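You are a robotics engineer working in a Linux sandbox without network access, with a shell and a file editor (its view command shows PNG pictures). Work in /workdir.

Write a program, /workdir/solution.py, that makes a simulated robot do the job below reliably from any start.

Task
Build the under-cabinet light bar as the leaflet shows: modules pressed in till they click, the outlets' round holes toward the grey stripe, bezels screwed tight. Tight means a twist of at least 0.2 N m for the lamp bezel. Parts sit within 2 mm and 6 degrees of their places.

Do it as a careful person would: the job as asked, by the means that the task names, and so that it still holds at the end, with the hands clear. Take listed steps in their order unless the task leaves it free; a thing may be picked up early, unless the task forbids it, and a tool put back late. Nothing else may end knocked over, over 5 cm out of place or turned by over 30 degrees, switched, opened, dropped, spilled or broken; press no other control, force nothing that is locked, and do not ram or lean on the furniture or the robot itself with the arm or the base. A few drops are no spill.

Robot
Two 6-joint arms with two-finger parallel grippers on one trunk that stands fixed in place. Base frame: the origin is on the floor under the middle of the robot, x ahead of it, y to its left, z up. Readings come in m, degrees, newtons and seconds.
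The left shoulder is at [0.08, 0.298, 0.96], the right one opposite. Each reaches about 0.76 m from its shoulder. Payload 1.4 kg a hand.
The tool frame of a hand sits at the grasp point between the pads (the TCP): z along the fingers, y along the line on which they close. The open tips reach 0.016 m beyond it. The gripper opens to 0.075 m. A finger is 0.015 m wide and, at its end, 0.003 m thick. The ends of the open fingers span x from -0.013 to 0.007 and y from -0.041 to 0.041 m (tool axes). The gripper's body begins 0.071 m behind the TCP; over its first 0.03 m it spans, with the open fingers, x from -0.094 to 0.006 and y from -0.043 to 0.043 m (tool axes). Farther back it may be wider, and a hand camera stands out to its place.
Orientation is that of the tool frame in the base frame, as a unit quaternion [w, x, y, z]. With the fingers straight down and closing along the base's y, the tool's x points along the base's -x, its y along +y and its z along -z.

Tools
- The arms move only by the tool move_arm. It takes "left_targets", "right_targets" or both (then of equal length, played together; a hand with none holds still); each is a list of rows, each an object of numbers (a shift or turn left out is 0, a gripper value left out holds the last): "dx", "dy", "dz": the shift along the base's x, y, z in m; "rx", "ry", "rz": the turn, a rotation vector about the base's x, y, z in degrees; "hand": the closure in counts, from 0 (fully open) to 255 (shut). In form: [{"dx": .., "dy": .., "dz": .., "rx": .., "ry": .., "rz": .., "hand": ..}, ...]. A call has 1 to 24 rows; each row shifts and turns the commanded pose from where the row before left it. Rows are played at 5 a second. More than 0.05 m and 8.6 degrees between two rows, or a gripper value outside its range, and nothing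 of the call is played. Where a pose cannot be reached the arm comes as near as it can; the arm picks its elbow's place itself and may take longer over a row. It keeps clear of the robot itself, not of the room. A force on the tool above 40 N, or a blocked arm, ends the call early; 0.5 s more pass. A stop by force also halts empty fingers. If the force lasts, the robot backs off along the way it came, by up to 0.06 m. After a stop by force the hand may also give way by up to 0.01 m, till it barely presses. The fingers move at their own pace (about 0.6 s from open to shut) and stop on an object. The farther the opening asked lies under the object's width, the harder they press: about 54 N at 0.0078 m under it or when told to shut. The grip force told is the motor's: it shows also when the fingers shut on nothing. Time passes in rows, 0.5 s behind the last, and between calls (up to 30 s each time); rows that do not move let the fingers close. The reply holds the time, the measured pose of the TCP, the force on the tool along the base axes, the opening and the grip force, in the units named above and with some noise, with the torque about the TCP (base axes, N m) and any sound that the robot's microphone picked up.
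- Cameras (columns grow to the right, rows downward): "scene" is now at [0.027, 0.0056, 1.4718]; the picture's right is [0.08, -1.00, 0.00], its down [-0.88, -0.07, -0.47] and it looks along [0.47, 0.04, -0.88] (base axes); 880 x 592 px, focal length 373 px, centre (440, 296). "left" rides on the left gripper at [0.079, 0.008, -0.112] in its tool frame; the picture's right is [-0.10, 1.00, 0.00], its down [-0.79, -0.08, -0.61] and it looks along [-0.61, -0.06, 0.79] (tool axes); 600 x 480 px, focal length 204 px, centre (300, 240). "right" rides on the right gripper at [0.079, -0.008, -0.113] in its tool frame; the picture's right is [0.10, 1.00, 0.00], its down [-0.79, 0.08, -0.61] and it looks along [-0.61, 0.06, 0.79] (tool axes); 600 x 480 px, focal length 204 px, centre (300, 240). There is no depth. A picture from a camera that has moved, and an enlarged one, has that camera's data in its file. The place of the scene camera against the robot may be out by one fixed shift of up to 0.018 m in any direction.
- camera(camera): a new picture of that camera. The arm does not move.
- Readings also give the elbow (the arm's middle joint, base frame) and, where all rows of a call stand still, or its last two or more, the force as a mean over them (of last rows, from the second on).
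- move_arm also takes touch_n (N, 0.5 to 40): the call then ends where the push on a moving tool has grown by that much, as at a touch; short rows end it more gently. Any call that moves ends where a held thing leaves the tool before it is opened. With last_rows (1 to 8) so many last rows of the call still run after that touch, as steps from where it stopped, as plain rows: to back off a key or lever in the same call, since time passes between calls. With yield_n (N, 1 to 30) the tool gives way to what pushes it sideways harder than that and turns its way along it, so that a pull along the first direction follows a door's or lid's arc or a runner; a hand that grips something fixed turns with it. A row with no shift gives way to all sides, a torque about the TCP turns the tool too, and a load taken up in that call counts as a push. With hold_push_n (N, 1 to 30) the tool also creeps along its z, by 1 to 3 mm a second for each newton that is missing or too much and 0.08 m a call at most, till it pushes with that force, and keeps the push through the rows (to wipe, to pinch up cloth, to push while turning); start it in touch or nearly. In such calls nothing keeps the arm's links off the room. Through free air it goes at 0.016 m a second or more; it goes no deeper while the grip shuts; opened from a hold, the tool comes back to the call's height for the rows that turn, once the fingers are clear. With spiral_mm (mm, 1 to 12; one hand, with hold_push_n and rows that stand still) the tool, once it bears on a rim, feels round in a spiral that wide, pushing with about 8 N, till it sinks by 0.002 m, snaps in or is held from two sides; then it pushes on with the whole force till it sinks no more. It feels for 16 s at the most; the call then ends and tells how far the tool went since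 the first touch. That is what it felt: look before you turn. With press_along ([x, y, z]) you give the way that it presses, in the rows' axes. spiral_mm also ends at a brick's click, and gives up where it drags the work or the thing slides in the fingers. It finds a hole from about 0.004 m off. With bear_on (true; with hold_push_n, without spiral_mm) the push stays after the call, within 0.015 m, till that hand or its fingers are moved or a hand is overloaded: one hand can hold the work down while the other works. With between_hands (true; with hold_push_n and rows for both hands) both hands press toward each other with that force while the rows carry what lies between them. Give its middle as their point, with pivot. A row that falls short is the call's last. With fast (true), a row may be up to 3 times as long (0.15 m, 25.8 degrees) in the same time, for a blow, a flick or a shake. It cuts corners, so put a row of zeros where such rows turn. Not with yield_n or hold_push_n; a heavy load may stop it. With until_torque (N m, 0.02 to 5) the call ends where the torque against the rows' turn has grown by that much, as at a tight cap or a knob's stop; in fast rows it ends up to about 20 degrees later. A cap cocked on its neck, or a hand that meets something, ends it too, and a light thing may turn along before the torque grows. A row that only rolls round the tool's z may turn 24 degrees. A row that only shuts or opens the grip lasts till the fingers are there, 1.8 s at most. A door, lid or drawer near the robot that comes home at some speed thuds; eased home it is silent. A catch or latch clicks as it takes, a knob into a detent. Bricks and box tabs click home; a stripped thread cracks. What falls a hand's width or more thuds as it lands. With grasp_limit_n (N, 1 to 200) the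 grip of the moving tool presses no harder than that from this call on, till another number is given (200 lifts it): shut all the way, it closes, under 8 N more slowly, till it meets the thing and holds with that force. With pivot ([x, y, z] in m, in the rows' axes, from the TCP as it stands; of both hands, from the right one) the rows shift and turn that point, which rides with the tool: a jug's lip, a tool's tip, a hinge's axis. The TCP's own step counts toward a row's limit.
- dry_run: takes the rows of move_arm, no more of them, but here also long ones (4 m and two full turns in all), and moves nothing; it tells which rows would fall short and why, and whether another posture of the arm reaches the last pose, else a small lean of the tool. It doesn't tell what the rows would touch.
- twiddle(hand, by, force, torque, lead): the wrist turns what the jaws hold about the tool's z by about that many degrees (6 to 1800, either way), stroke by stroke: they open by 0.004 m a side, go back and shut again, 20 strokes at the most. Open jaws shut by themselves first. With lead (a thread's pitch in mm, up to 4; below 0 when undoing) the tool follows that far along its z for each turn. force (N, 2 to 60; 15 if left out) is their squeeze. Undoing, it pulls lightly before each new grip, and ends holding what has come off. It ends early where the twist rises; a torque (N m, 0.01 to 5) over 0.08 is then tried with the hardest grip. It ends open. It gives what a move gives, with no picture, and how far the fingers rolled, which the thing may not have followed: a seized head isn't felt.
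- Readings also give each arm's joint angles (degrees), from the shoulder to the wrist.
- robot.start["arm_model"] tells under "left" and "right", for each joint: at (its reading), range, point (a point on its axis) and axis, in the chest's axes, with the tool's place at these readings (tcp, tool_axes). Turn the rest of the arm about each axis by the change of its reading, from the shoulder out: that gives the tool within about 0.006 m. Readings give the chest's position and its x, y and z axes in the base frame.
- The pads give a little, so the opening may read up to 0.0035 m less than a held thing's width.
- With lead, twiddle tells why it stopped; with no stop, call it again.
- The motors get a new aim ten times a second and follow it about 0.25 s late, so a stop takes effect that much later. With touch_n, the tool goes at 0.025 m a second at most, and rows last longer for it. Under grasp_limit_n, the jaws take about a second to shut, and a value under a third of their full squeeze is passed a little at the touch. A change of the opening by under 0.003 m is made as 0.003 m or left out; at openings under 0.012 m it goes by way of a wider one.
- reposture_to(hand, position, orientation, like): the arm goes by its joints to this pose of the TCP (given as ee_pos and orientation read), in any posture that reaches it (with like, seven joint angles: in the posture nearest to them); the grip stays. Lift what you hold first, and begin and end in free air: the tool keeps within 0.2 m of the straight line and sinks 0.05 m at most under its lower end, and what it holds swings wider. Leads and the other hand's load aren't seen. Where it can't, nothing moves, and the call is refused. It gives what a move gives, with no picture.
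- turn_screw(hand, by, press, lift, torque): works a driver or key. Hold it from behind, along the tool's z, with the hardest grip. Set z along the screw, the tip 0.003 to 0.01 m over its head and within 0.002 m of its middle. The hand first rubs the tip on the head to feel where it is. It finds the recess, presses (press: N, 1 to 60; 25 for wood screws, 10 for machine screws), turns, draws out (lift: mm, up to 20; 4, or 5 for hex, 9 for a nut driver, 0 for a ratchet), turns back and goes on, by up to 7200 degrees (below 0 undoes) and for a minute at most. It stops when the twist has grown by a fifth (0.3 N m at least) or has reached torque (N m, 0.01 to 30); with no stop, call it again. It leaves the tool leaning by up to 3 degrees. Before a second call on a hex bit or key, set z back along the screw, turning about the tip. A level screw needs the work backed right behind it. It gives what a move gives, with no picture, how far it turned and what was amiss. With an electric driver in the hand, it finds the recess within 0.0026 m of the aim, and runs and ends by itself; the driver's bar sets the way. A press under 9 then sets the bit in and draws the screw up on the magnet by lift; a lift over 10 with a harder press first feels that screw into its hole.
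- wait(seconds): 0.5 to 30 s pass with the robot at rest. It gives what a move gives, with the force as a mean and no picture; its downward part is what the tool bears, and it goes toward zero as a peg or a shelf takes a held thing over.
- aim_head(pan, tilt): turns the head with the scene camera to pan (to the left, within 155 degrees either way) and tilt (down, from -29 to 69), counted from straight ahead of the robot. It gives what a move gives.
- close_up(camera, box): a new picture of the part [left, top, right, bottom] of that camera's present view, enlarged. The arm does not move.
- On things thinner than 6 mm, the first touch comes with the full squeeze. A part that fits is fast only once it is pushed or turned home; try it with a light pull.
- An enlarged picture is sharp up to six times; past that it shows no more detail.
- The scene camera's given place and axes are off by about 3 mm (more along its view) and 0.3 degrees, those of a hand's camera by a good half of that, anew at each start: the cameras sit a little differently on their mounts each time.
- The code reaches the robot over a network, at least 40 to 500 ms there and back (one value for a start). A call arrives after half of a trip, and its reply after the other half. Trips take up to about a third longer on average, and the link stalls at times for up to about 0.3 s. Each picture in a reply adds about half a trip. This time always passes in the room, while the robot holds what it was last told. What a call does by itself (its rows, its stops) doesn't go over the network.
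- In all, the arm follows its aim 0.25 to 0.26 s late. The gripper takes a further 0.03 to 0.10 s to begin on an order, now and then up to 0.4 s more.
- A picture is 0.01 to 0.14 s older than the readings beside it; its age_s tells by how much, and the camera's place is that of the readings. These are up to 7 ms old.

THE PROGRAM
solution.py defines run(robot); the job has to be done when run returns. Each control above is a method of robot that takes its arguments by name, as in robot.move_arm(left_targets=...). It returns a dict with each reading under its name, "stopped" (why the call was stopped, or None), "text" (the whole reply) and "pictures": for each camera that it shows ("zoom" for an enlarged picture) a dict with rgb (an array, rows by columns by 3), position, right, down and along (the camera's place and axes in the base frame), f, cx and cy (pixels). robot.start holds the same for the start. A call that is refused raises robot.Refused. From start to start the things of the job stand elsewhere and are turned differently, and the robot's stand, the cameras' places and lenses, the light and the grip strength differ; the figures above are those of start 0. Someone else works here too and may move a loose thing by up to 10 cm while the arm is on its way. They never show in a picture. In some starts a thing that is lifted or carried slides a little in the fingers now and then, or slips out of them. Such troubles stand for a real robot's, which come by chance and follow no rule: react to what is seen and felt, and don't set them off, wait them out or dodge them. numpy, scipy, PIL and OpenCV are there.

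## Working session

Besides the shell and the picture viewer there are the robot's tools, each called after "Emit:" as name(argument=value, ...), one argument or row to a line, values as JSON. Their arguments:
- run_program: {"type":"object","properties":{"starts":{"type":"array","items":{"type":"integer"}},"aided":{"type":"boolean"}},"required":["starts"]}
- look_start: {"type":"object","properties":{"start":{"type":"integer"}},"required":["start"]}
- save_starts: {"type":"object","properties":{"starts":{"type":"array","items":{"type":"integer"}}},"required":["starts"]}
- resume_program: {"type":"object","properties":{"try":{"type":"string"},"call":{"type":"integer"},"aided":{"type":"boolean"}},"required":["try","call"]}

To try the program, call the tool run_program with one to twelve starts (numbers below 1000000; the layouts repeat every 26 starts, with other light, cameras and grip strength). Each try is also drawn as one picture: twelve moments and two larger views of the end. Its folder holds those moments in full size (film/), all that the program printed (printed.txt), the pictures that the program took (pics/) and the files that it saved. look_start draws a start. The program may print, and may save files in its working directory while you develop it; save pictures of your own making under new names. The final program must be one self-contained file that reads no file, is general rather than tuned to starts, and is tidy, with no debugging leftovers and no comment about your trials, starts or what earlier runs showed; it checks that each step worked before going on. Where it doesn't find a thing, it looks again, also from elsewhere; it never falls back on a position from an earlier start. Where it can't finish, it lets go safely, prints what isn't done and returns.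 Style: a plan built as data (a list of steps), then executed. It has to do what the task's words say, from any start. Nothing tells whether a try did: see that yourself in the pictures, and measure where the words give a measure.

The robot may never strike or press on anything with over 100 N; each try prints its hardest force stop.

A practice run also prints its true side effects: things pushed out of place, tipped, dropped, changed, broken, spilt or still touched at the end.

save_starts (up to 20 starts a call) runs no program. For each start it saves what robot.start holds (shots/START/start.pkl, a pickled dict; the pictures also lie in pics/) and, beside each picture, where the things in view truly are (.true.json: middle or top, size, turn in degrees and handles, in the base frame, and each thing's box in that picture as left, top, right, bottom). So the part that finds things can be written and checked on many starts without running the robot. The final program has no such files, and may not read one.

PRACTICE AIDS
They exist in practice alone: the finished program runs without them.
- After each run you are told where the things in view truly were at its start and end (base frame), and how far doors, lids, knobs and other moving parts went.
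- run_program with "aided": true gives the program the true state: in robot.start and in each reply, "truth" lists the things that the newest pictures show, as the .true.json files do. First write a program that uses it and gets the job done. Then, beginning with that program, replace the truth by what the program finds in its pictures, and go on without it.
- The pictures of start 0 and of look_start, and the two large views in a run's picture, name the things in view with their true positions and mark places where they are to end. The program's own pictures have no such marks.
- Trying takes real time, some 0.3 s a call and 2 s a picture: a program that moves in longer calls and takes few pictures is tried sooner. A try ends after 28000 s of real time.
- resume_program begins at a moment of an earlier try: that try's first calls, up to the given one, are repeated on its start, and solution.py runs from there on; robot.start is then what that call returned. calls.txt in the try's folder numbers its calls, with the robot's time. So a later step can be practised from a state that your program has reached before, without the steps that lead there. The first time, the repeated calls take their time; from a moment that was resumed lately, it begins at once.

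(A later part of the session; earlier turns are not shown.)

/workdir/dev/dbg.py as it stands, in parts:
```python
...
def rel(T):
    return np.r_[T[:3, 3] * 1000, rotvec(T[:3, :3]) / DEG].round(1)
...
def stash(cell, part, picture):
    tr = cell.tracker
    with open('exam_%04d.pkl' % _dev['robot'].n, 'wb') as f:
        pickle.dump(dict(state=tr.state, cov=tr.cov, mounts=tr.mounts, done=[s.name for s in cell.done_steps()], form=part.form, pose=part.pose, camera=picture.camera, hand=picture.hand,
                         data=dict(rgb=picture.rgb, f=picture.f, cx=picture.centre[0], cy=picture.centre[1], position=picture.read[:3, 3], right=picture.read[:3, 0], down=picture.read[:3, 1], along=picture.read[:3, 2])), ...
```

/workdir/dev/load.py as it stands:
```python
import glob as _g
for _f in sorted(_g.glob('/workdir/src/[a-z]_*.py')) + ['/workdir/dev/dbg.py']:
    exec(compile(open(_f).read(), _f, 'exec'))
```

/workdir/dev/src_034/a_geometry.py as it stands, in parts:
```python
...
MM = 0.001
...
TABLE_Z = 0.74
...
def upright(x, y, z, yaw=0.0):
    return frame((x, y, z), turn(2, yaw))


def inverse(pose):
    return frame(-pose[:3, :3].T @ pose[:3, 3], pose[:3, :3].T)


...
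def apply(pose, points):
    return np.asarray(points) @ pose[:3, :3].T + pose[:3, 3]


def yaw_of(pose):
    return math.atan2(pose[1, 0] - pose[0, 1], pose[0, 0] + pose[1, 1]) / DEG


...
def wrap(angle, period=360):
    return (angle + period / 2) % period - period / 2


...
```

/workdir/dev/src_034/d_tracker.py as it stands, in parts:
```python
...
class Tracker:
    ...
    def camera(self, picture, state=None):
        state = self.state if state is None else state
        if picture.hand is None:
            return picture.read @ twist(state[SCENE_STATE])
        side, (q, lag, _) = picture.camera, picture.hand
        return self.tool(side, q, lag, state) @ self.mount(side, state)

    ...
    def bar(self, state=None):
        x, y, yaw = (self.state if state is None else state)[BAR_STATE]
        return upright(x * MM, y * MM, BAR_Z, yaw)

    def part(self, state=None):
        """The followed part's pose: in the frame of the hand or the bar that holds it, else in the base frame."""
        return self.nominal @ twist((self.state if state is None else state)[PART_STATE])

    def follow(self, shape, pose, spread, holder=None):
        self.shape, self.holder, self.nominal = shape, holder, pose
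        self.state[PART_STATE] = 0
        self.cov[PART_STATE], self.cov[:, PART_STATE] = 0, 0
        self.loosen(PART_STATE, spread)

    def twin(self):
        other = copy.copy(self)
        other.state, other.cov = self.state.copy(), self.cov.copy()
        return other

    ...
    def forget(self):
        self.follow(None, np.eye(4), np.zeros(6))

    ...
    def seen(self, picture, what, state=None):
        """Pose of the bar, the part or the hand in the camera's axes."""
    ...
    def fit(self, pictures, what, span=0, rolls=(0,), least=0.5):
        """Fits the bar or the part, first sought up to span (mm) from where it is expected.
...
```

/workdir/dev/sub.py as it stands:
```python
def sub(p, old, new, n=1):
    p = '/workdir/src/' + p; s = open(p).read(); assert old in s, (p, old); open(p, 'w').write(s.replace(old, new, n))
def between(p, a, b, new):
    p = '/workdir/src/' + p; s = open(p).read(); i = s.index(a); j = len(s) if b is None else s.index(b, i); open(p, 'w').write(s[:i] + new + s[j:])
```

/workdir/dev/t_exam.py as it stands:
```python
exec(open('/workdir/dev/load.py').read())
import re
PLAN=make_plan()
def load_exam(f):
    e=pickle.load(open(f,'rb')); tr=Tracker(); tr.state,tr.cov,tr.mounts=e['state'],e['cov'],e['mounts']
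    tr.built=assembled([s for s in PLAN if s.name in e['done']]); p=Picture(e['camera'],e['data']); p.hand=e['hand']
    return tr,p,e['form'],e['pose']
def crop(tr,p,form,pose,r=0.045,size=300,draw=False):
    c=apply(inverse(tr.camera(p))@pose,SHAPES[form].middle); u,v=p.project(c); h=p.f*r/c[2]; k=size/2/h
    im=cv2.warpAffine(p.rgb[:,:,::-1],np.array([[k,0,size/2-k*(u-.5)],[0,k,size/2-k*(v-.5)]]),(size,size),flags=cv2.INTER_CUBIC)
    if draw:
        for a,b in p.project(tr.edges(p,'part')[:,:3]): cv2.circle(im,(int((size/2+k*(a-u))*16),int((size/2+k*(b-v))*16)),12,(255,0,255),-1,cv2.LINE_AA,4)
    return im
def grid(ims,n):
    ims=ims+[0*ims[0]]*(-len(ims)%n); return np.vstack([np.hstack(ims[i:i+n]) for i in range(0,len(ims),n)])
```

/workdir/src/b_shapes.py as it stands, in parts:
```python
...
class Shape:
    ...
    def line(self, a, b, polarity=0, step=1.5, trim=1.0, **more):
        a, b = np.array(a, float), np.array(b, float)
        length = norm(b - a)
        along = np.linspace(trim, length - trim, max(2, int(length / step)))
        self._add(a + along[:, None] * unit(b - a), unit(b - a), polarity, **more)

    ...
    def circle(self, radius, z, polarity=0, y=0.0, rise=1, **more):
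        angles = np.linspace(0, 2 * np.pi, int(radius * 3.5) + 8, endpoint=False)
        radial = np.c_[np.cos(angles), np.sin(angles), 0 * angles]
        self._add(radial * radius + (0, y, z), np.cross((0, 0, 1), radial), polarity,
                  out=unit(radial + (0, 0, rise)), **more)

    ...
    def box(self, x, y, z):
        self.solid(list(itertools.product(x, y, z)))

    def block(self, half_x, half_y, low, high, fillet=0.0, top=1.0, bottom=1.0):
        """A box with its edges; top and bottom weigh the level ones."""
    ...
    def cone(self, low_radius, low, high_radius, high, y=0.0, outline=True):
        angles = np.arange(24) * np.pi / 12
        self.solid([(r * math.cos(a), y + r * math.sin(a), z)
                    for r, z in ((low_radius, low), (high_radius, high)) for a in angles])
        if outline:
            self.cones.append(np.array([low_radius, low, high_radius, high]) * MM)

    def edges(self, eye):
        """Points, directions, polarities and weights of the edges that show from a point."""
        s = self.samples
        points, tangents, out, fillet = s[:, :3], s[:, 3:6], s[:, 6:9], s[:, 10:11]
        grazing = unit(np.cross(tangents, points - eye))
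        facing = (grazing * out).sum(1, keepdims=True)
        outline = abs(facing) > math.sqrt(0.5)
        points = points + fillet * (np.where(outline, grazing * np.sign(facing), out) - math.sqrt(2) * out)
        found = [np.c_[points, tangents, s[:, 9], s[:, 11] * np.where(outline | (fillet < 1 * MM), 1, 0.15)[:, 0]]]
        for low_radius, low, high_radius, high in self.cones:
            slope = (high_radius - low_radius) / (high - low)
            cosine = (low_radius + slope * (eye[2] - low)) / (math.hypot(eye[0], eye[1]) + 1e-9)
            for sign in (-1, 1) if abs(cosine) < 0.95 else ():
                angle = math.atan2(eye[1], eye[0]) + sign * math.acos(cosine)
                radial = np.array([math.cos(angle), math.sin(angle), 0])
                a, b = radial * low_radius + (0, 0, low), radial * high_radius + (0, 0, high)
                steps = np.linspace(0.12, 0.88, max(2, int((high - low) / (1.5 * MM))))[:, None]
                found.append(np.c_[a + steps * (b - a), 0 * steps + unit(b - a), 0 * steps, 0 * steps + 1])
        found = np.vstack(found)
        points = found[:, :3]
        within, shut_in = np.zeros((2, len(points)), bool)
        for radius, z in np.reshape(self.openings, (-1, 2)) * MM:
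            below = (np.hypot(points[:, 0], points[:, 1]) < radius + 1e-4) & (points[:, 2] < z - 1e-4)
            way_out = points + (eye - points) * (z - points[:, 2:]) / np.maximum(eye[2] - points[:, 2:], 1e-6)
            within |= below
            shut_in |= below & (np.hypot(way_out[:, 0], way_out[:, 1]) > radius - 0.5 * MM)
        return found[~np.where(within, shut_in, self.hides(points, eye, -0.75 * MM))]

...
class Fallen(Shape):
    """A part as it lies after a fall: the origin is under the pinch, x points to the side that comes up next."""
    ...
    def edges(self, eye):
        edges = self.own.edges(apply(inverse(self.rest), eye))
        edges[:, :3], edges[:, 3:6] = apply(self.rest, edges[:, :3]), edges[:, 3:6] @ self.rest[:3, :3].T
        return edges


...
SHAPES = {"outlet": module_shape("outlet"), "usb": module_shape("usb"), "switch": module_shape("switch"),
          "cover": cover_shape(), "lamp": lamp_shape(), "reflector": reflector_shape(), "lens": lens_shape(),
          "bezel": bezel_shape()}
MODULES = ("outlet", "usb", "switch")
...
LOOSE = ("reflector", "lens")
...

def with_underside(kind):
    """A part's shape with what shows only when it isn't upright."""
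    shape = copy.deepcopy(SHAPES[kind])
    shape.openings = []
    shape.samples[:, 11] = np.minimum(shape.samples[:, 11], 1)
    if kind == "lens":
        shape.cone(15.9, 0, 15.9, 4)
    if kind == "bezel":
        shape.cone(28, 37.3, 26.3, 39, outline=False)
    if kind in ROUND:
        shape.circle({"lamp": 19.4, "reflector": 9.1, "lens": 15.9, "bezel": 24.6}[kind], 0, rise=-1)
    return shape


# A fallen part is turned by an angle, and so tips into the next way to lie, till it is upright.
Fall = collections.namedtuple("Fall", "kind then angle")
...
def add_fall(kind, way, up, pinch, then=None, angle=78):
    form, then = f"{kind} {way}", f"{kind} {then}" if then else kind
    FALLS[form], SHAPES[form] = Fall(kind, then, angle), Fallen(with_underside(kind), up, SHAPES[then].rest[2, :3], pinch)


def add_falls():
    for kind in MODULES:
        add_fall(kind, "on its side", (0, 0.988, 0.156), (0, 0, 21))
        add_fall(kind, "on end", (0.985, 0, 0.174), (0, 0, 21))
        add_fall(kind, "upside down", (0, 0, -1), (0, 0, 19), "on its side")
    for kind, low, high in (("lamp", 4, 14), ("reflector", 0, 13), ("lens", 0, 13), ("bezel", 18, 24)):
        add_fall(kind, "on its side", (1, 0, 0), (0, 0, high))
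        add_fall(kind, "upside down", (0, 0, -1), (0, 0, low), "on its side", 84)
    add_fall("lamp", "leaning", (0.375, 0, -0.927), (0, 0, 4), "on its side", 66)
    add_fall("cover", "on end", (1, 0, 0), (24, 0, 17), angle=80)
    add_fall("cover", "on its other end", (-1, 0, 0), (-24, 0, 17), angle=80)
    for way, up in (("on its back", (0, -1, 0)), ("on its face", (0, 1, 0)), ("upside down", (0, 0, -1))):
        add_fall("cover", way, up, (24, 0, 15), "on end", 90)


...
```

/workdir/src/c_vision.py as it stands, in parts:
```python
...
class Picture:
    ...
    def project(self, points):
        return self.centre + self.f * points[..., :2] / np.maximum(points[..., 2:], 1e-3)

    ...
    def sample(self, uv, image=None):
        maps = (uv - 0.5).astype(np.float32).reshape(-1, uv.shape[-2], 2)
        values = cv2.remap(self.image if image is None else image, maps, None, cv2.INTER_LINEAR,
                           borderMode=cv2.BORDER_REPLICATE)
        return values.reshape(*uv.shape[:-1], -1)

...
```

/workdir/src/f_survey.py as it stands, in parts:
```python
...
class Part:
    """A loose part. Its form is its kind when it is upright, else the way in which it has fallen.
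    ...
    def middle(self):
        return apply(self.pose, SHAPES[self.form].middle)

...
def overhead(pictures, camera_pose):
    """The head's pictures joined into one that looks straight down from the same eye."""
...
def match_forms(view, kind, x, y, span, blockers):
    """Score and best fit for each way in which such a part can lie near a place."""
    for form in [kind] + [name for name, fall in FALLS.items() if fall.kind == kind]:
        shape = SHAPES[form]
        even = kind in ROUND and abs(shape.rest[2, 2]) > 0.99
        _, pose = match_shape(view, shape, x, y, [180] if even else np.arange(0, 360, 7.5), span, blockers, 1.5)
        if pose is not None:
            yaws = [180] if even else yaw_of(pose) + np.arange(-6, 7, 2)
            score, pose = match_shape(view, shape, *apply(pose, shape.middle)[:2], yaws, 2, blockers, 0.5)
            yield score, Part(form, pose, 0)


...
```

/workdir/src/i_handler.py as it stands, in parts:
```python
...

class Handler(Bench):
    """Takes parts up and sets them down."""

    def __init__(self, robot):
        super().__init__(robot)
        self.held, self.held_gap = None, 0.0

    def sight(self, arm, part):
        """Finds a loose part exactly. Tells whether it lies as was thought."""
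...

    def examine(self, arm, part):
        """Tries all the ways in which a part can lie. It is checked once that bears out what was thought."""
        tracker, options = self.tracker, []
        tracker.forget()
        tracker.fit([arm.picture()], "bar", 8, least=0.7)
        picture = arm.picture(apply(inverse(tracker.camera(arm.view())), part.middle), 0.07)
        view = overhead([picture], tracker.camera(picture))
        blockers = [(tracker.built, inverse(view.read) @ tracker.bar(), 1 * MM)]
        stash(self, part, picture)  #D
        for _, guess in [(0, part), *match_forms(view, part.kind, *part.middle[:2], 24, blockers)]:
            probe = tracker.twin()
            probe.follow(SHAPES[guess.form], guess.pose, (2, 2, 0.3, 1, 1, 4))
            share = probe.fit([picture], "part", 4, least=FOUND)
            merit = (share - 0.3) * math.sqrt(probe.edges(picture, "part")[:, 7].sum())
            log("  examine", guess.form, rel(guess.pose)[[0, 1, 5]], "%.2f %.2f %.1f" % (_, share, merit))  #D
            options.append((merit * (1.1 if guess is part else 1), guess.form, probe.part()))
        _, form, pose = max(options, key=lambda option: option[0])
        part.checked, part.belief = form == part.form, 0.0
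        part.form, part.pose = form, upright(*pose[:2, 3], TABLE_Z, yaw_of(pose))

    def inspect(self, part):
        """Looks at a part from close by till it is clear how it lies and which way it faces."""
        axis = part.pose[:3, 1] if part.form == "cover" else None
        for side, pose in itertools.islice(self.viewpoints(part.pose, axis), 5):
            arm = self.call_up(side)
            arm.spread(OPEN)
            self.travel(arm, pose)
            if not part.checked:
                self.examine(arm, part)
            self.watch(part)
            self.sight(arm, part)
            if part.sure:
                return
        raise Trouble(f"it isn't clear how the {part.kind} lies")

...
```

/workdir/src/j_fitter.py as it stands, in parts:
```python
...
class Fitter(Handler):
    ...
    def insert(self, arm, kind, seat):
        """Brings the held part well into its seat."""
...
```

View /tmp/ex26.jpg

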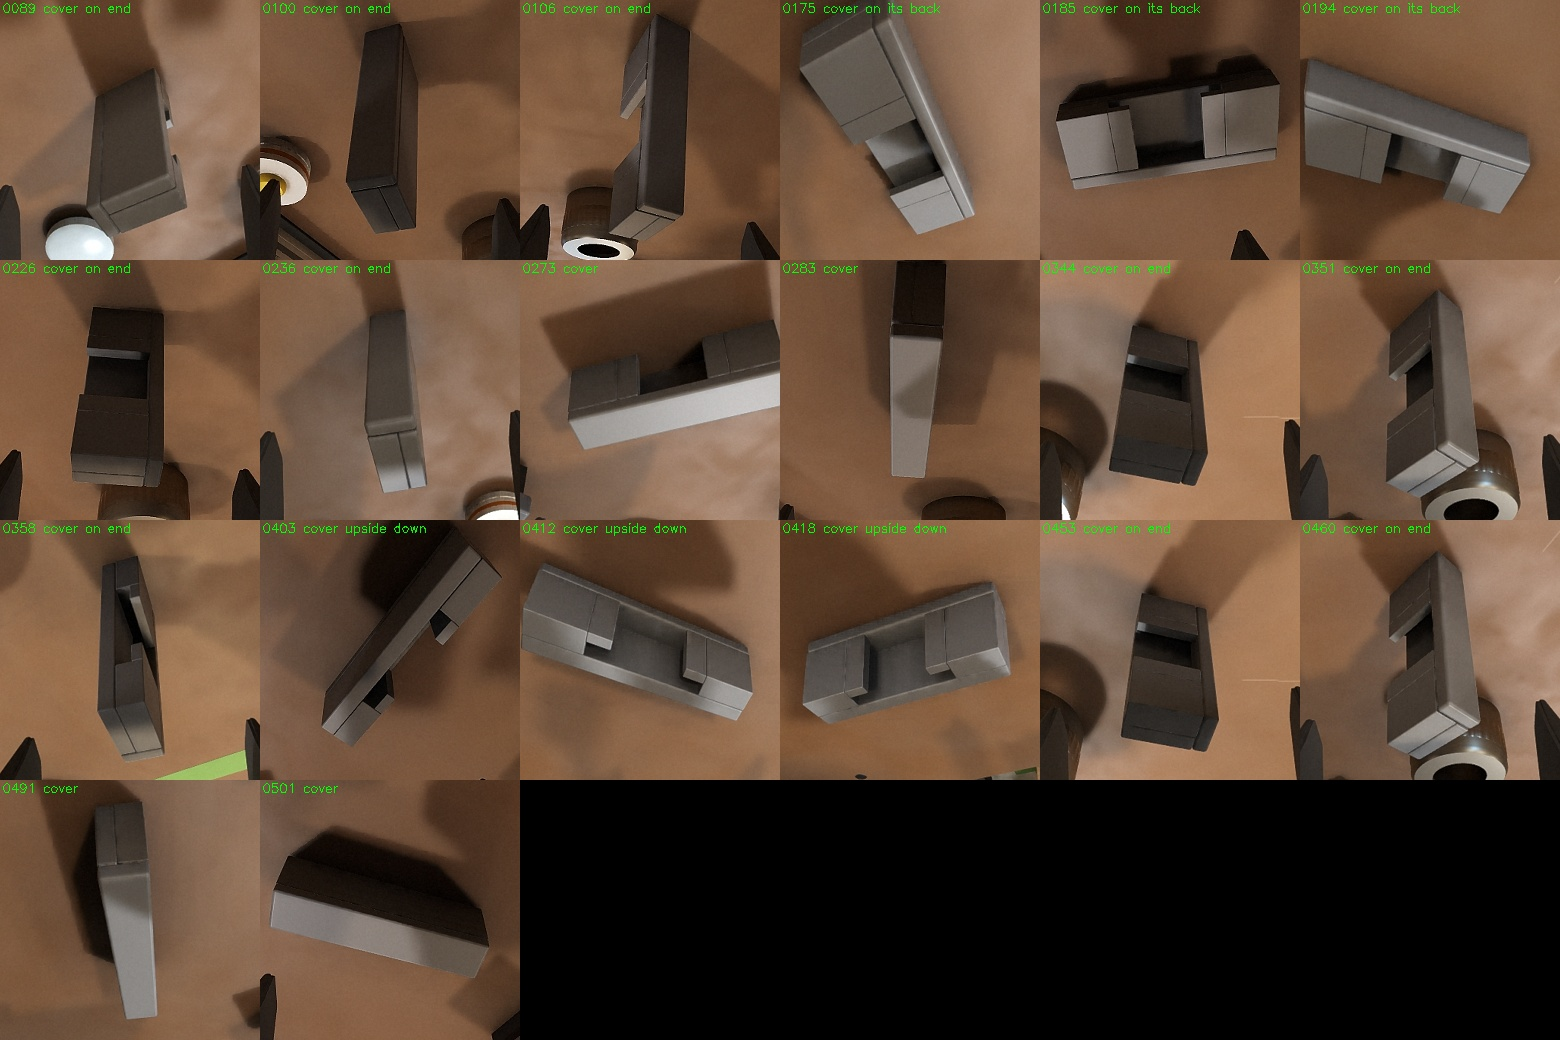

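View /tmp/ex29.jpg

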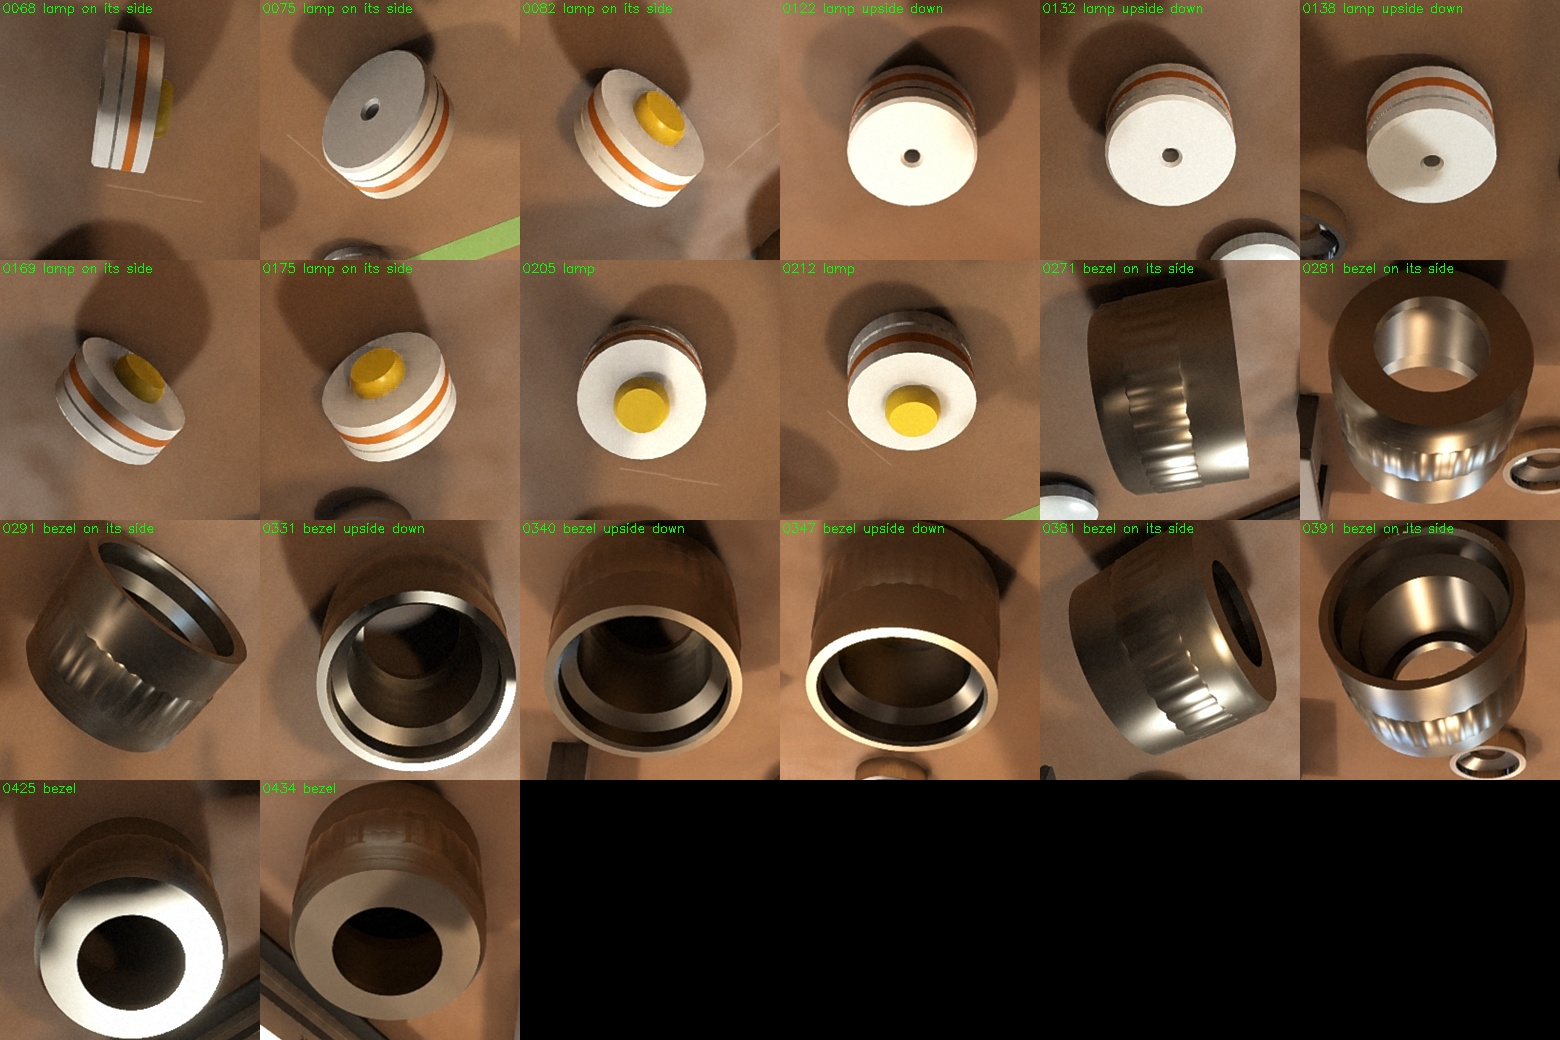

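```bash
cd /workdir && python -c "
import cv2,numpy as np
cv2.imwrite('/tmp/exb.jpg',np.vstack([cv2.imread('/tmp/ex28.jpg'),cv2.imread('/tmp/ex33.jpg')]))"; sed -n '/^ 285 TOPPLE/,/^TROUBLE/p' runs/035_start28/out.txt | cut -c1-200
```

```text
 285 TOPPLE usb dev25 usb on end
 285 GRASP usb dev25 Grasp(cost=np.float64(30.729496772592782), side='right', opening=0.075, heading=np.float64(232.5), tilt=np.float64(51.0), bank=np.float64(0.0))
 289   look 0.86 [-3.8  1.7 -0.1  0.1  0.1 -0.5] bar 0.00 [526.   15.4  -1.1]
 289   sighted usb dev25 [-3.8  1.7 -0.1  0.1  0.1 -0.5] facing 1.00
 289   settle [ 1.5  4.5 21.8]
 290   settle [-0.4  1.5  1.1]
 292   look 0.72 [-4.8  2.1 -0.2 -0.1  0.2 -0.6]
 292   settle [-3.   2.6  2.6]
 293   settle [1.  2.5 4.9]
 294   settle [1.1 2.2 4.6]
 295   settle [1.1 2.1 4.6]
 296   settle [1.2 2.2 4.6]
 297   settle [1.2 2.1 4.5]
 298   settle [1.3 2.  4.5]
TROUBLE the right hand doesn't come to rest where it should
```

View /tmp/exb.jpg

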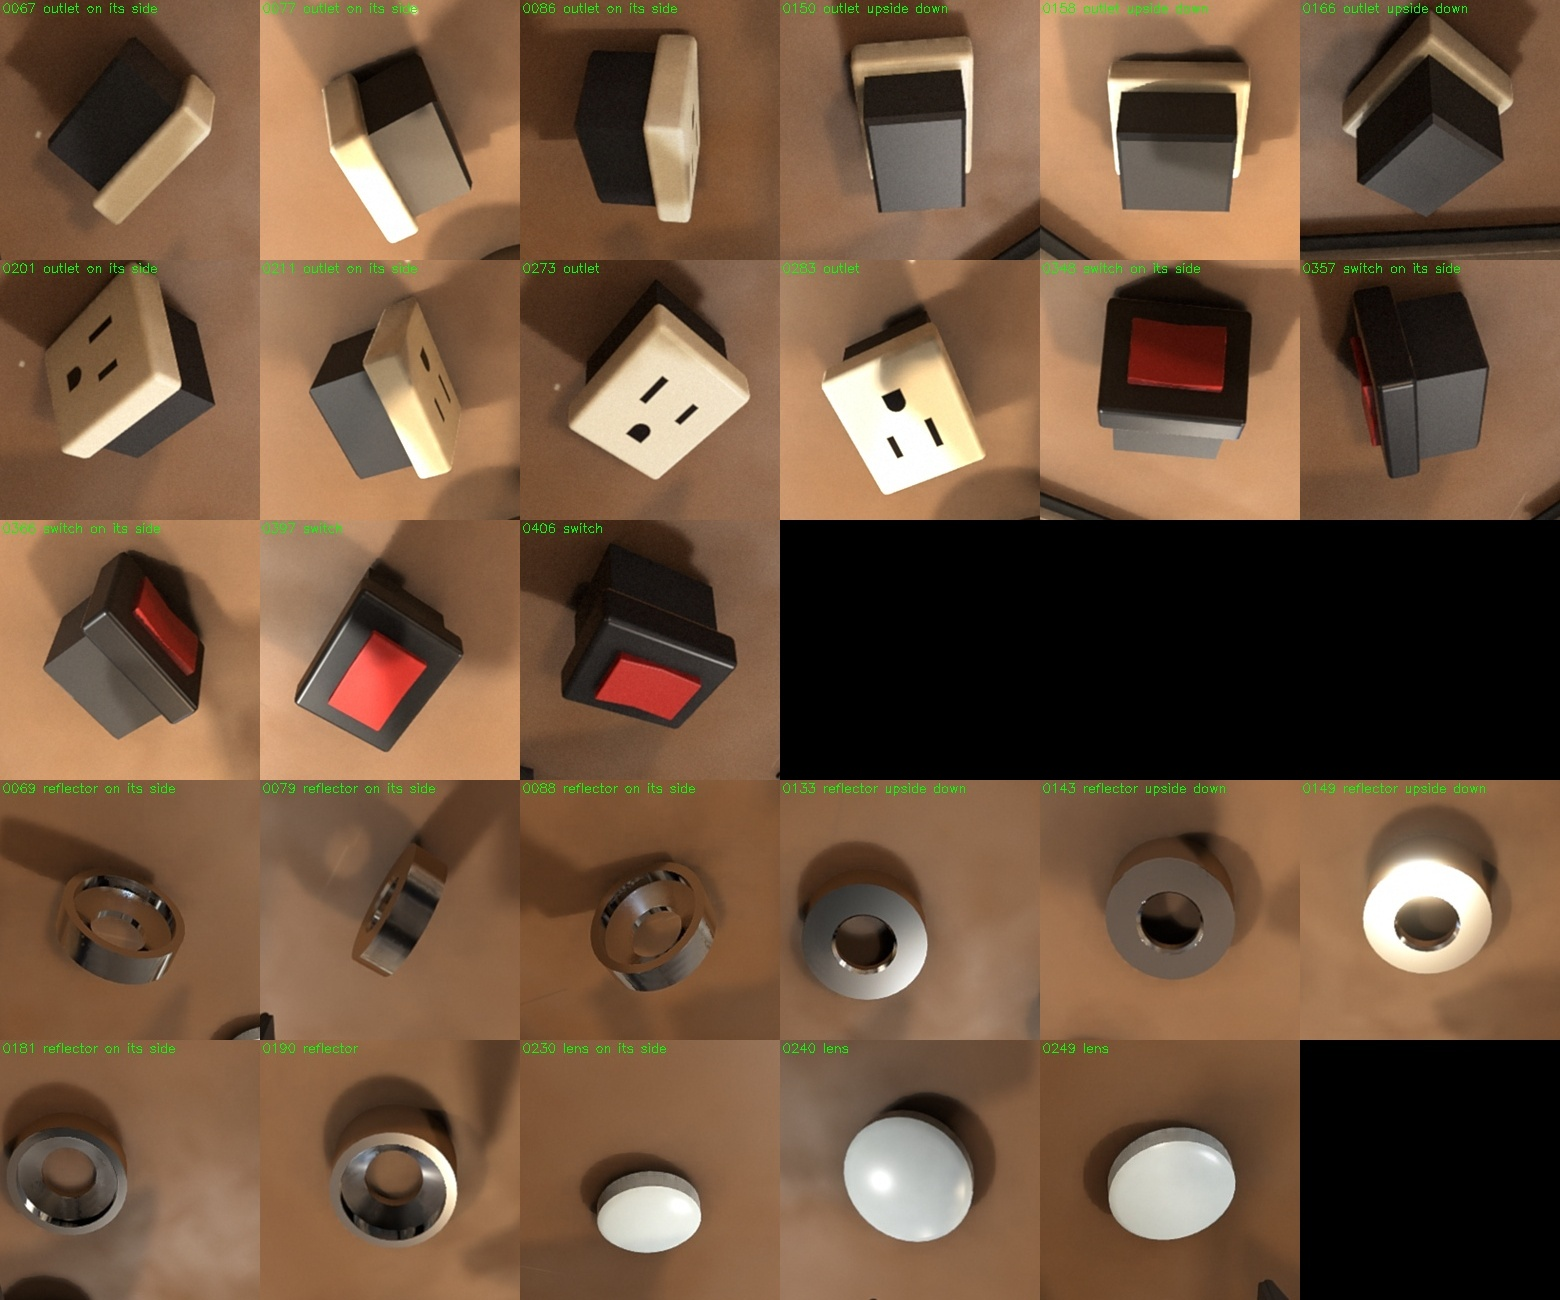

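```bash
cd /workdir && cat > /tmp/t3.py <<'EOF'
exec(open('/workdir/dev/t_exam.py').read())
def rect(s,n,form,plane,ext,k=8,yawfix=None):
    tr,p,f0,pose=load_exam('/workdir/runs/035_start%d/exam_%04d.pkl'%(s,n))
    tr.follow(SHAPES[form],pose,(8,8,0.3,1,1,4)); sh=tr.fit([p],'part',14,least=0.2)
    T=tr.seen(p,'part')@SHAPES[form].rest
    a,b=np.meshgrid(np.arange(ext[0]*k,ext[1]*k)/k,np.arange(ext[2]*k,ext[3]*k)/k)
    P=np.stack(plane(a,b),-1)*MM
    im=p.sample(p.project(apply(T,P)),p.rgb.astype(np.float32))[:,:,::-1]; im=np.clip(im*min(3,200/np.percentile(im,98)),0,255).astype(np.uint8).copy()
    for x in range(-40,41,5): 
        u=int((x-ext[0])*k); cv2.line(im,(u,0),(u,12),(0,255,0)); cv2.putText(im,str(x),(u+1,22),0,0.33,(0,255,0))
        v=int((x-ext[2])*k); cv2.line(im,(0,v),(12,v),(0,255,0)); cv2.putText(im,str(x),(14,v+4),0,0.33,(0,255,0))
    print(s,n,sh); return im
A=[rect(26,412,'cover upside down',lambda a,b:(a,b,0*a+0.2),(-44,44,-14,14)),rect(26,418,'cover upside down',lambda a,b:(a,b,0*a+0.2),(-44,44,-14,14))]
B=[rect(26,185,'cover on its back',lambda a,b:(a,0*a-7.75,b),(-44,44,-5,35)),rect(26,175,'cover on its back',lambda a,b:(a,0*a-7.75,b),(-44,44,-5,35))]
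C=[rect(33,143,'reflector upside down',lambda a,b:(a,b,0*a),(-22,22,-22,22)),rect(29,132,'lamp upside down',lambda a,b:(a,b,0*a),(-22,22,-22,22)),rect(29,340,'bezel upside down',lambda a,b:(a,b,0*a),(-11,33,-22,22)),rect(28,158,'outlet upside down',lambda a,b:(a,b,0*a),(-22,22,-22,22))]
cv2.imwrite('/tmp/m.jpg',np.vstack([np.hstack(A),np.hstack(B),np.hstack(C)]))
EOF
python /tmp/t3.py
```

```text
26 412 0.9107981220657277
26 418 0.9535864978902954
26 185 0.8967136150234741
26 175 0.891213389121339
33 143 0.5497975708502024
29 132 0.9150897622513345
29 340 0.5636363636363636
28 158 0.8817722681359046
```

View /tmp/m.jpg

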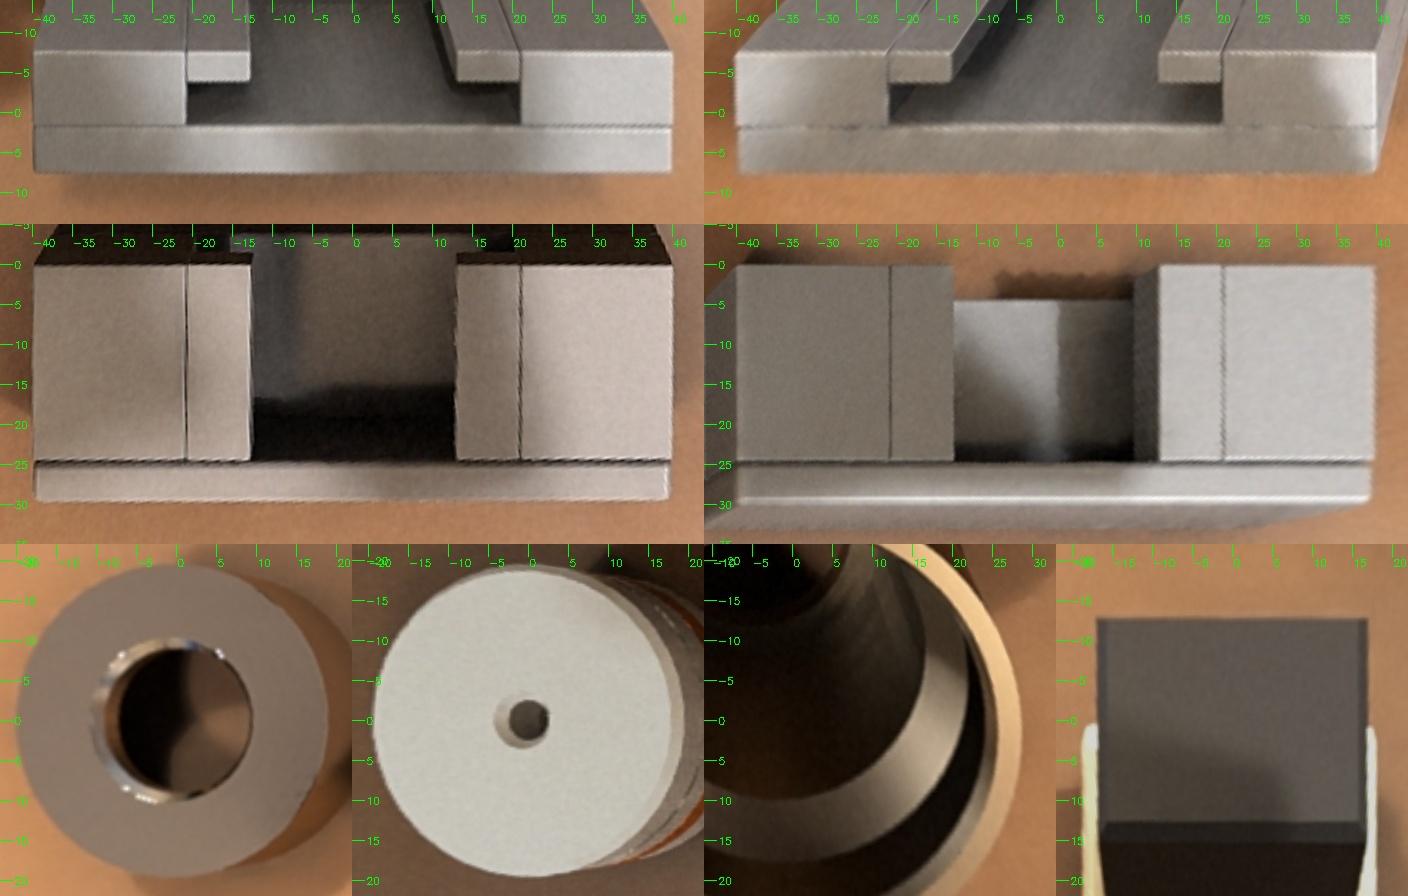

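```bash
cd /workdir && cat > /tmp/e4.py <<'EOF'
import sys; sys.path.insert(0,'/workdir/dev')
from sub import sub, between
between('b_shapes.py', 'def with_underside(', '# A fallen part is turned', '''def cut_slot(shape):
    shape.solids, shape.hulls = [], []
    shape.box((-40, 40), (1.6, 7.75), (0.2, 29.9))
    shape.box((-40, 40), (-7.75, 7.75), (24.6, 29.9))
    shape.line((-12.9, -7.75, 24.6), (12.9, -7.75, 24.6))
    for side in (-1, 1):
        shape.box((20.9 * side, 40 * side), (-7.75, 7.75), (0.2, 29.9))
        shape.box((12.9 * side, 40 * side), (-7.75, -3.8), (0.2, 29.9))
        rim = [(x * side, y, 0.2) for x, y in ((12.9, -7.75), (12.9, -3.8), (20.9, -3.8), (20.9, 1.6), (0, 1.6))]
        for a, b in zip([(12.9 * side, -7.75, 24.6), *rim], rim):
            shape.line(a, b, step=0.8, trim=0.7)


def whole_shape(kind):
    """A part's shape with what tells its underside from its top."""
    shape = copy.deepcopy(SHAPES[kind])
    shape.samples[:, 11] = np.minimum(shape.samples[:, 11], 1)
    if kind == "cover":
        cut_slot(shape)
    if kind in MODULES:
        shape.block(15.8, 12.7, 0, 1.4, top=0, bottom=0.3)
    if kind == "lens":
        shape.cone(15.9, 0, 15.9, 4)
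        shape.cone(19.3, 10.05, 4, 12, outline=False)
    if kind == "bezel":
        shape.cone(28, 37.3, 26.3, 39, outline=False)
    for radius in {"lamp": (3.4,), "reflector": (10.1, 19.3), "lens": (15.9,), "bezel": (25.3, 28.1)}.get(kind, ()):
        shape.circle(radius, 0, rise=-1, weight=0.5)
    return shape


WHOLE = {kind: whole_shape(kind) for kind in SHAPES}

''')
sub('b_shapes.py', 'Fallen(with_underside(kind), up,', 'Fallen(WHOLE[kind], up,')
sub('b_shapes.py', '''        add_fall(kind, "upside down", (0, 0, -1), (0, 0, low), "on its side", 84)''', '''        add_fall(kind, "upside down", (0, 0, -1), (0, 0, low), "on its side", 90 if kind in LOOSE else 84)''')
sub('b_shapes.py', '''            way_out = points + (eye - points) * (z - points[:, 2:]) / np.maximum(eye[2] - points[:, 2:], 1e-6)
''', '''            below &= points[:, 2] > 1e-4
            way_out = points + (eye - points) * (z - points[:, 2:]) / np.maximum(eye[2] - points[:, 2:], 1e-6)
''')
sub('f_survey.py', '''        shape = SHAPES[form]
        even =''', '''        shape = WHOLE.get(form, SHAPES[form])
        even =''')
between('i_handler.py', '    def examine(', '    def inspect(', '''    def examine(self, arm, part):
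        """Tries all the ways in which a part can lie. It is checked once that bears out what was thought."""
        tracker = self.tracker
        tracker.forget()
        tracker.fit([arm.picture()], "bar", 8, least=0.7)
        picture = arm.picture(apply(inverse(tracker.camera(arm.view())), part.middle), 0.07)
        stash(self, part, picture)  #D
        form, pose = likeliest_form(tracker, picture, part)
        part.checked, part.belief = form == part.form, 0.0
        part.form, part.pose = form, upright(*pose[:2, 3], TABLE_Z, yaw_of(pose))

''')
sub('i_handler.py', 'class Handler(Bench):', '''def likeliest_form(tracker, picture, part):
    """The form and pose that account for the most edges; what was thought so far counts a little more."""
    view, options = overhead([picture], tracker.camera(picture)), []
    blockers = [(tracker.built, inverse(view.read) @ tracker.bar(), 1 * MM)]
    for _, guess in [(0, part), *match_forms(view, part.kind, *part.middle[:2], 24, blockers)]:
        probe = tracker.twin()
        probe.follow(WHOLE.get(guess.form, SHAPES[guess.form]), guess.pose, (3, 3, 0.3, 1, 1, 4))
        share = probe.fit([picture], "part", 6, least=0.3)
        merit = (share - 1 / 3) * probe.edges(picture, "part")[:, 7].sum()
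        log("  examine", guess.form, rel(guess.pose)[[0, 1, 5]], "%.2f %.2f %.1f" % (_, share, merit))  #D
        options.append((merit * (1.1 if guess.form == part.form else 1) + 5 * (guess is part), guess.form, probe.part()))
    return max(options, key=lambda option: option[0])[1:]


class Handler(Bench):''')
EOF
python /tmp/e4.py; sed -i 's/with_underside(kind)/WHOLE[kind]/' dev/topple.py
cat > /tmp/t4.py <<'EOF'
exec(open('/workdir/dev/t_exam.py').read())
rows=[]
def log(*a): rows.append(a)
for s in sys.argv[1:]:
    for f in sorted(glob.glob('/workdir/runs/%s/exam_*.pkl'%s)):
        tr,p,form,pose=load_exam(f); rows.clear(); t=time.time()
        got,q=likeliest_form(tr,p,Part(form,pose,0)); kind=Part(form,pose).kind
        print(f[-8:-4],form,'->',got if got!=form else '=', '%.0f'%wrap(yaw_of(q)-yaw_of(pose)),'|',' '.join('%s:%s/%s'%(r[1][len(kind):].replace(' its','').replace(' ',''),r[3].split()[1][1:],r[3].split()[2][:-2]) for r in rows),'%.0fs'%(time.time()-t),flush=True)
EOF
(OMP_NUM_THREADS=1 python /tmp/t4.py 035_start26 035_start33 > /tmp/a.txt 2>&1 &  OMP_NUM_THREADS=1 python /tmp/t4.py 035_start28 035_start29 > /tmp/b.txt 2>&1; wait); cat /tmp/a.txt /tmp/b.txt
```

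```text
0089 cover on end -> = 0 | onend:.90/185 :.41/23 onend:.90/184 onotherend:.83/123 onback:.39/23 onface:.47/45 upsidedown:.35/5 7s
0100 cover on end -> = -1 | onend:.87/132 :.62/91 onend:.86/131 onotherend:.69/116 onback:.44/42 onface:.54/67 upsidedown:.55/85 7s
0106 cover on end -> = 1 | onend:.81/164 :.72/122 onend:.84/174 onotherend:.80/115 onback:.53/77 onface:.62/94 upsidedown:.57/94 7s
0175 cover on its back -> = 0 | onback:.85/181 :.37/10 onend:.30/-10 onotherend:.28/-15 onback:.54/81 onface:.46/42 upsidedown:.36/8 8s
0185 cover on its back -> = -1 | onback:.90/209 :.45/27 onend:.38/14 onotherend:.31/-4 onback:.89/207 onface:.81/105 upsidedown:.35/7 7s
0194 cover on its back -> = -0 | onback:.76/140 :.43/22 onend:.26/-23 onotherend:.31/-8 onback:.76/140 onface:.75/96 upsidedown:.45/38 7s
0226 cover on end -> = 1 | onend:.77/146 :.58/77 onend:.71/120 onotherend:.74/79 onback:.53/78 onface:.66/104 upsidedown:.46/51 7s
0236 cover on end -> = -1 | onend:.84/127 :.48/41 onend:.84/126 onotherend:.66/101 onback:.42/32 onface:.54/66 upsidedown:.37/14 7s
0273 cover -> = -0 | :.61/92 :.54/47 onend:.30/-11 onotherend:.28/-15 onback:.31/-8 onface:.38/10 upsidedown:.46/49 8s
0283 cover -> = 0 | :.69/112 :.76/133 onend:.47/42 onotherend:.49/48 onback:.42/35 onface:.62/94 upsidedown:.56/90 8s
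0344 cover on end -> = 1 | onend:.81/190 :.50/50 onend:.74/101 onotherend:.85/167 onback:.54/81 onface:.64/98 upsidedown:.41/32 7s
0351 cover on end -> = -0 | onend:.89/191 :.64/98 onend:.90/196 onotherend:.87/132 onback:.53/77 onface:.62/93 upsidedown:.50/65 7s
0358 cover on end -> = -1 | onend:.71/148 :.61/87 onend:.71/151 onotherend:.75/135 onback:.52/75 onface:.63/95 upsidedown:.50/65 7s
0403 cover upside down -> = -1 | upsidedown:.66/123 :.84/126 onend:.26/-22 onotherend:.42/28 onback:.31/-9 onface:.42/22 upsidedown:.66/120 7s
0412 cover upside down -> = -0 | upsidedown:.91/213 :.87/120 onend:.27/-19 onotherend:.23/-31 onback:.44/41 onface:.44/23 upsidedown:.90/212 7s
0418 cover upside down -> = 0 | upsidedown:.93/235 :.88/135 onend:.37/13 onotherend:.36/5 onback:.39/22 onface:.57/59 upsidedown:.93/235 7s
0453 cover on end -> = 2 | onend:.67/133 :.49/48 onend:.67/134 onotherend:.75/135 onback:.44/43 onface:.53/64 upsidedown:.40/26 7s
0460 cover on end -> = -0 | onend:.88/186 :.57/73 onend:.87/185 onotherend:.84/126 onback:.51/71 onface:.59/84 upsidedown:.47/53 7s
0491 cover -> = -1 | :.75/130 :.68/92 onend:.42/22 onotherend:.55/66 onback:.51/71 onface:.65/101 upsidedown:.62/116 7s
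0501 cover -> = 0 | :.80/104 :.79/102 onend:.29/-13 onotherend:.25/-25 onback:.16/-66 onface:.36/5 upsidedown:.45/39 8s
0069 reflector on its side -> = 0 | onside:.83/120 :.26/-18 onside:.83/120 upsidedown:.31/-3 2s
0079 reflector on its side -> = -0 | onside:.65/49 :.10/-57 onside:.54/40 upsidedown:.18/-21 3s
0088 reflector on its side -> = -1 | onside:.80/119 :.26/-18 onside:.80/118 upsidedown:.31/-2 2s
0133 reflector upside down -> = -46 | upsidedown:.11/-30 :.27/-16 onside:.25/-12 upsidedown:.68/47 3s
0143 reflector upside down -> = -45 | upsidedown:.54/27 :.33/-0 onside:.20/-18 upsidedown:.62/38 2s
0149 reflector upside down -> = -0 | upsidedown:.52/25 :.33/-1 onside:.21/-31 upsidedown:.52/25 2s
0181 reflector on its side -> reflector 105 | onside:.18/-30 :.84/128 onside:.30/-4 upsidedown:.64/40 3s
0190 reflector -> = -0 | :.82/123 :.81/120 onside:.27/-16 upsidedown:.44/14 2s
0230 lens on its side -> lens 59 | onside:.26/-9 :.85/70 onside:.33/-0 upsidedown:.70/55 2s
0240 lens -> = 0 | :.84/64 :.84/64 onside:.14/-27 upsidedown:.67/53 2s
0249 lens -> = -0 | :.86/69 :.86/69 onside:.56/29 upsidedown:.74/64 1s
0067 outlet on its side -> = -1 | onside:.63/69 :.37/6 onside:.63/68 onend:.57/55 upsidedown:.24/-21 5s
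0077 outlet on its side -> = -1 | onside:.45/28 :.37/7 onside:.50/37 onend:.41/17 upsidedown:.30/-8 6s
0086 outlet on its side -> = -0 | onside:.73/89 :.39/9 onside:.71/84 onend:.45/25 upsidedown:.34/2 5s
0150 outlet upside down -> = 2 | upsidedown:.91/141 :.36/5 onside:.27/-15 onend:.39/13 upsidedown:.90/140 5s
0158 outlet upside down -> = -1 | upsidedown:.87/129 :.55/38 onside:.39/13 onend:.42/15 upsidedown:.86/126 5s
0166 outlet upside down -> = 0 | upsidedown:.87/123 :.56/49 onside:.39/11 onend:.32/-3 upsidedown:.87/125 5s
0201 outlet on its side -> = -0 | onside:.83/107 :.34/1 onside:.83/107 onend:.41/15 upsidedown:.35/3 5s
0211 outlet on its side -> = -0 | onside:.74/89 :.32/-2 onside:.73/88 onend:.45/26 upsidedown:.28/-12 5s
0273 outlet -> = -0 | :.86/109 :.86/109 onside:.38/9 onend:.37/7 upsidedown:.41/16 5s
0283 outlet -> = 0 | :.76/81 :.70/69 onside:.19/-29 onend:.24/-18 upsidedown:.34/1 5s
0348 switch on its side -> = 0 | onside:.83/96 :.30/-7 onside:.83/96 onend:.44/20 upsidedown:.34/2 5s
0357 switch on its side -> = -0 | onside:.71/81 :.30/-6 onside:.70/80 onend:.51/38 upsidedown:.35/4 5s
0366 switch on its side -> = 0 | onside:.78/105 :.29/-8 onside:.74/95 onend:.46/28 upsidedown:.30/-6 5s
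0397 switch -> = -0 | :.85/105 :.85/105 onside:.35/4 onend:.39/14 upsidedown:.37/7 5s
0406 switch -> = 0 | :.80/107 :.80/107 onside:.32/-3 onend:.31/-5 upsidedown:.40/15 5s
0068 lamp on its side -> = -1 | onside:.78/67 :.19/-24 onside:.77/66 upsidedown:.21/-16 leaning:.32/-1 4s
0075 lamp on its side -> = 0 | onside:.81/63 :.24/-15 onside:.81/63 upsidedown:.23/-13 leaning:.30/-4 4s
0082 lamp on its side -> = 1 | onside:.90/96 :.22/-19 onside:.90/95 upsidedown:.25/-11 leaning:.32/-1 4s
0122 lamp upside down -> = -0 | upsidedown:.79/60 :.53/33 onside:.31/-2 upsidedown:.80/61 leaning:.47/17 4s
0132 lamp upside down -> = 0 | upsidedown:.83/65 :.45/20 onside:.33/-0 upsidedown:.81/63 leaning:.52/23 3s
0138 lamp upside down -> = -0 | upsidedown:.86/69 :.66/55 onside:.40/8 upsidedown:.83/67 leaning:.45/14 3s
0169 lamp on its side -> = -0 | onside:.79/78 :.27/-11 onside:.79/78 upsidedown:.26/-10 leaning:.33/-0 4s
0175 lamp on its side -> = 0 | onside:.89/95 :.34/1 onside:.89/95 upsidedown:.32/-1 leaning:.31/-3 4s
0205 lamp -> = 0 | :.77/75 :.76/73 onside:.19/-19 upsidedown:.50/22 leaning:.57/29 3s
0212 lamp -> = -0 | :.82/83 :.83/85 onside:.34/0 upsidedown:.51/23 leaning:.35/2 3s
0271 bezel on its side -> = 1 | onside:.90/138 :.22/-29 onside:.90/138 upsidedown:.21/-28 2s
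0281 bezel on its side -> = -1 | onside:.72/97 :.25/-21 onside:.36/5 upsidedown:.23/-22 3s
0291 bezel on its side -> = 0 | onside:.67/78 :.29/-11 onside:.79/107 upsidedown:.29/-9 2s
0331 bezel upside down -> = 45 | upsidedown:.58/49 :.41/19 onside:.30/-8 upsidedown:.80/89 2s
0340 bezel upside down -> = 0 | upsidedown:.90/124 :.45/30 onside:.37/7 upsidedown:.57/53 2s
0347 bezel upside down -> = -0 | upsidedown:.84/114 :.46/33 onside:.44/24 upsidedown:.63/67 2s
0381 bezel on its side -> = -0 | onside:.83/129 :.21/-32 onside:.83/129 upsidedown:.26/-17 2s
0391 bezel on its side -> = -0 | onside:.89/121 :.31/-7 onside:.84/110 upsidedown:.26/-15 2s
0425 bezel -> = -0 | :.92/147 :.91/145 onside:.31/-7 upsidedown:.46/26 2s
0434 bezel -> = -0 | :.93/151 :.92/150 onside:.39/14 upsidedown:.48/31 2s
```

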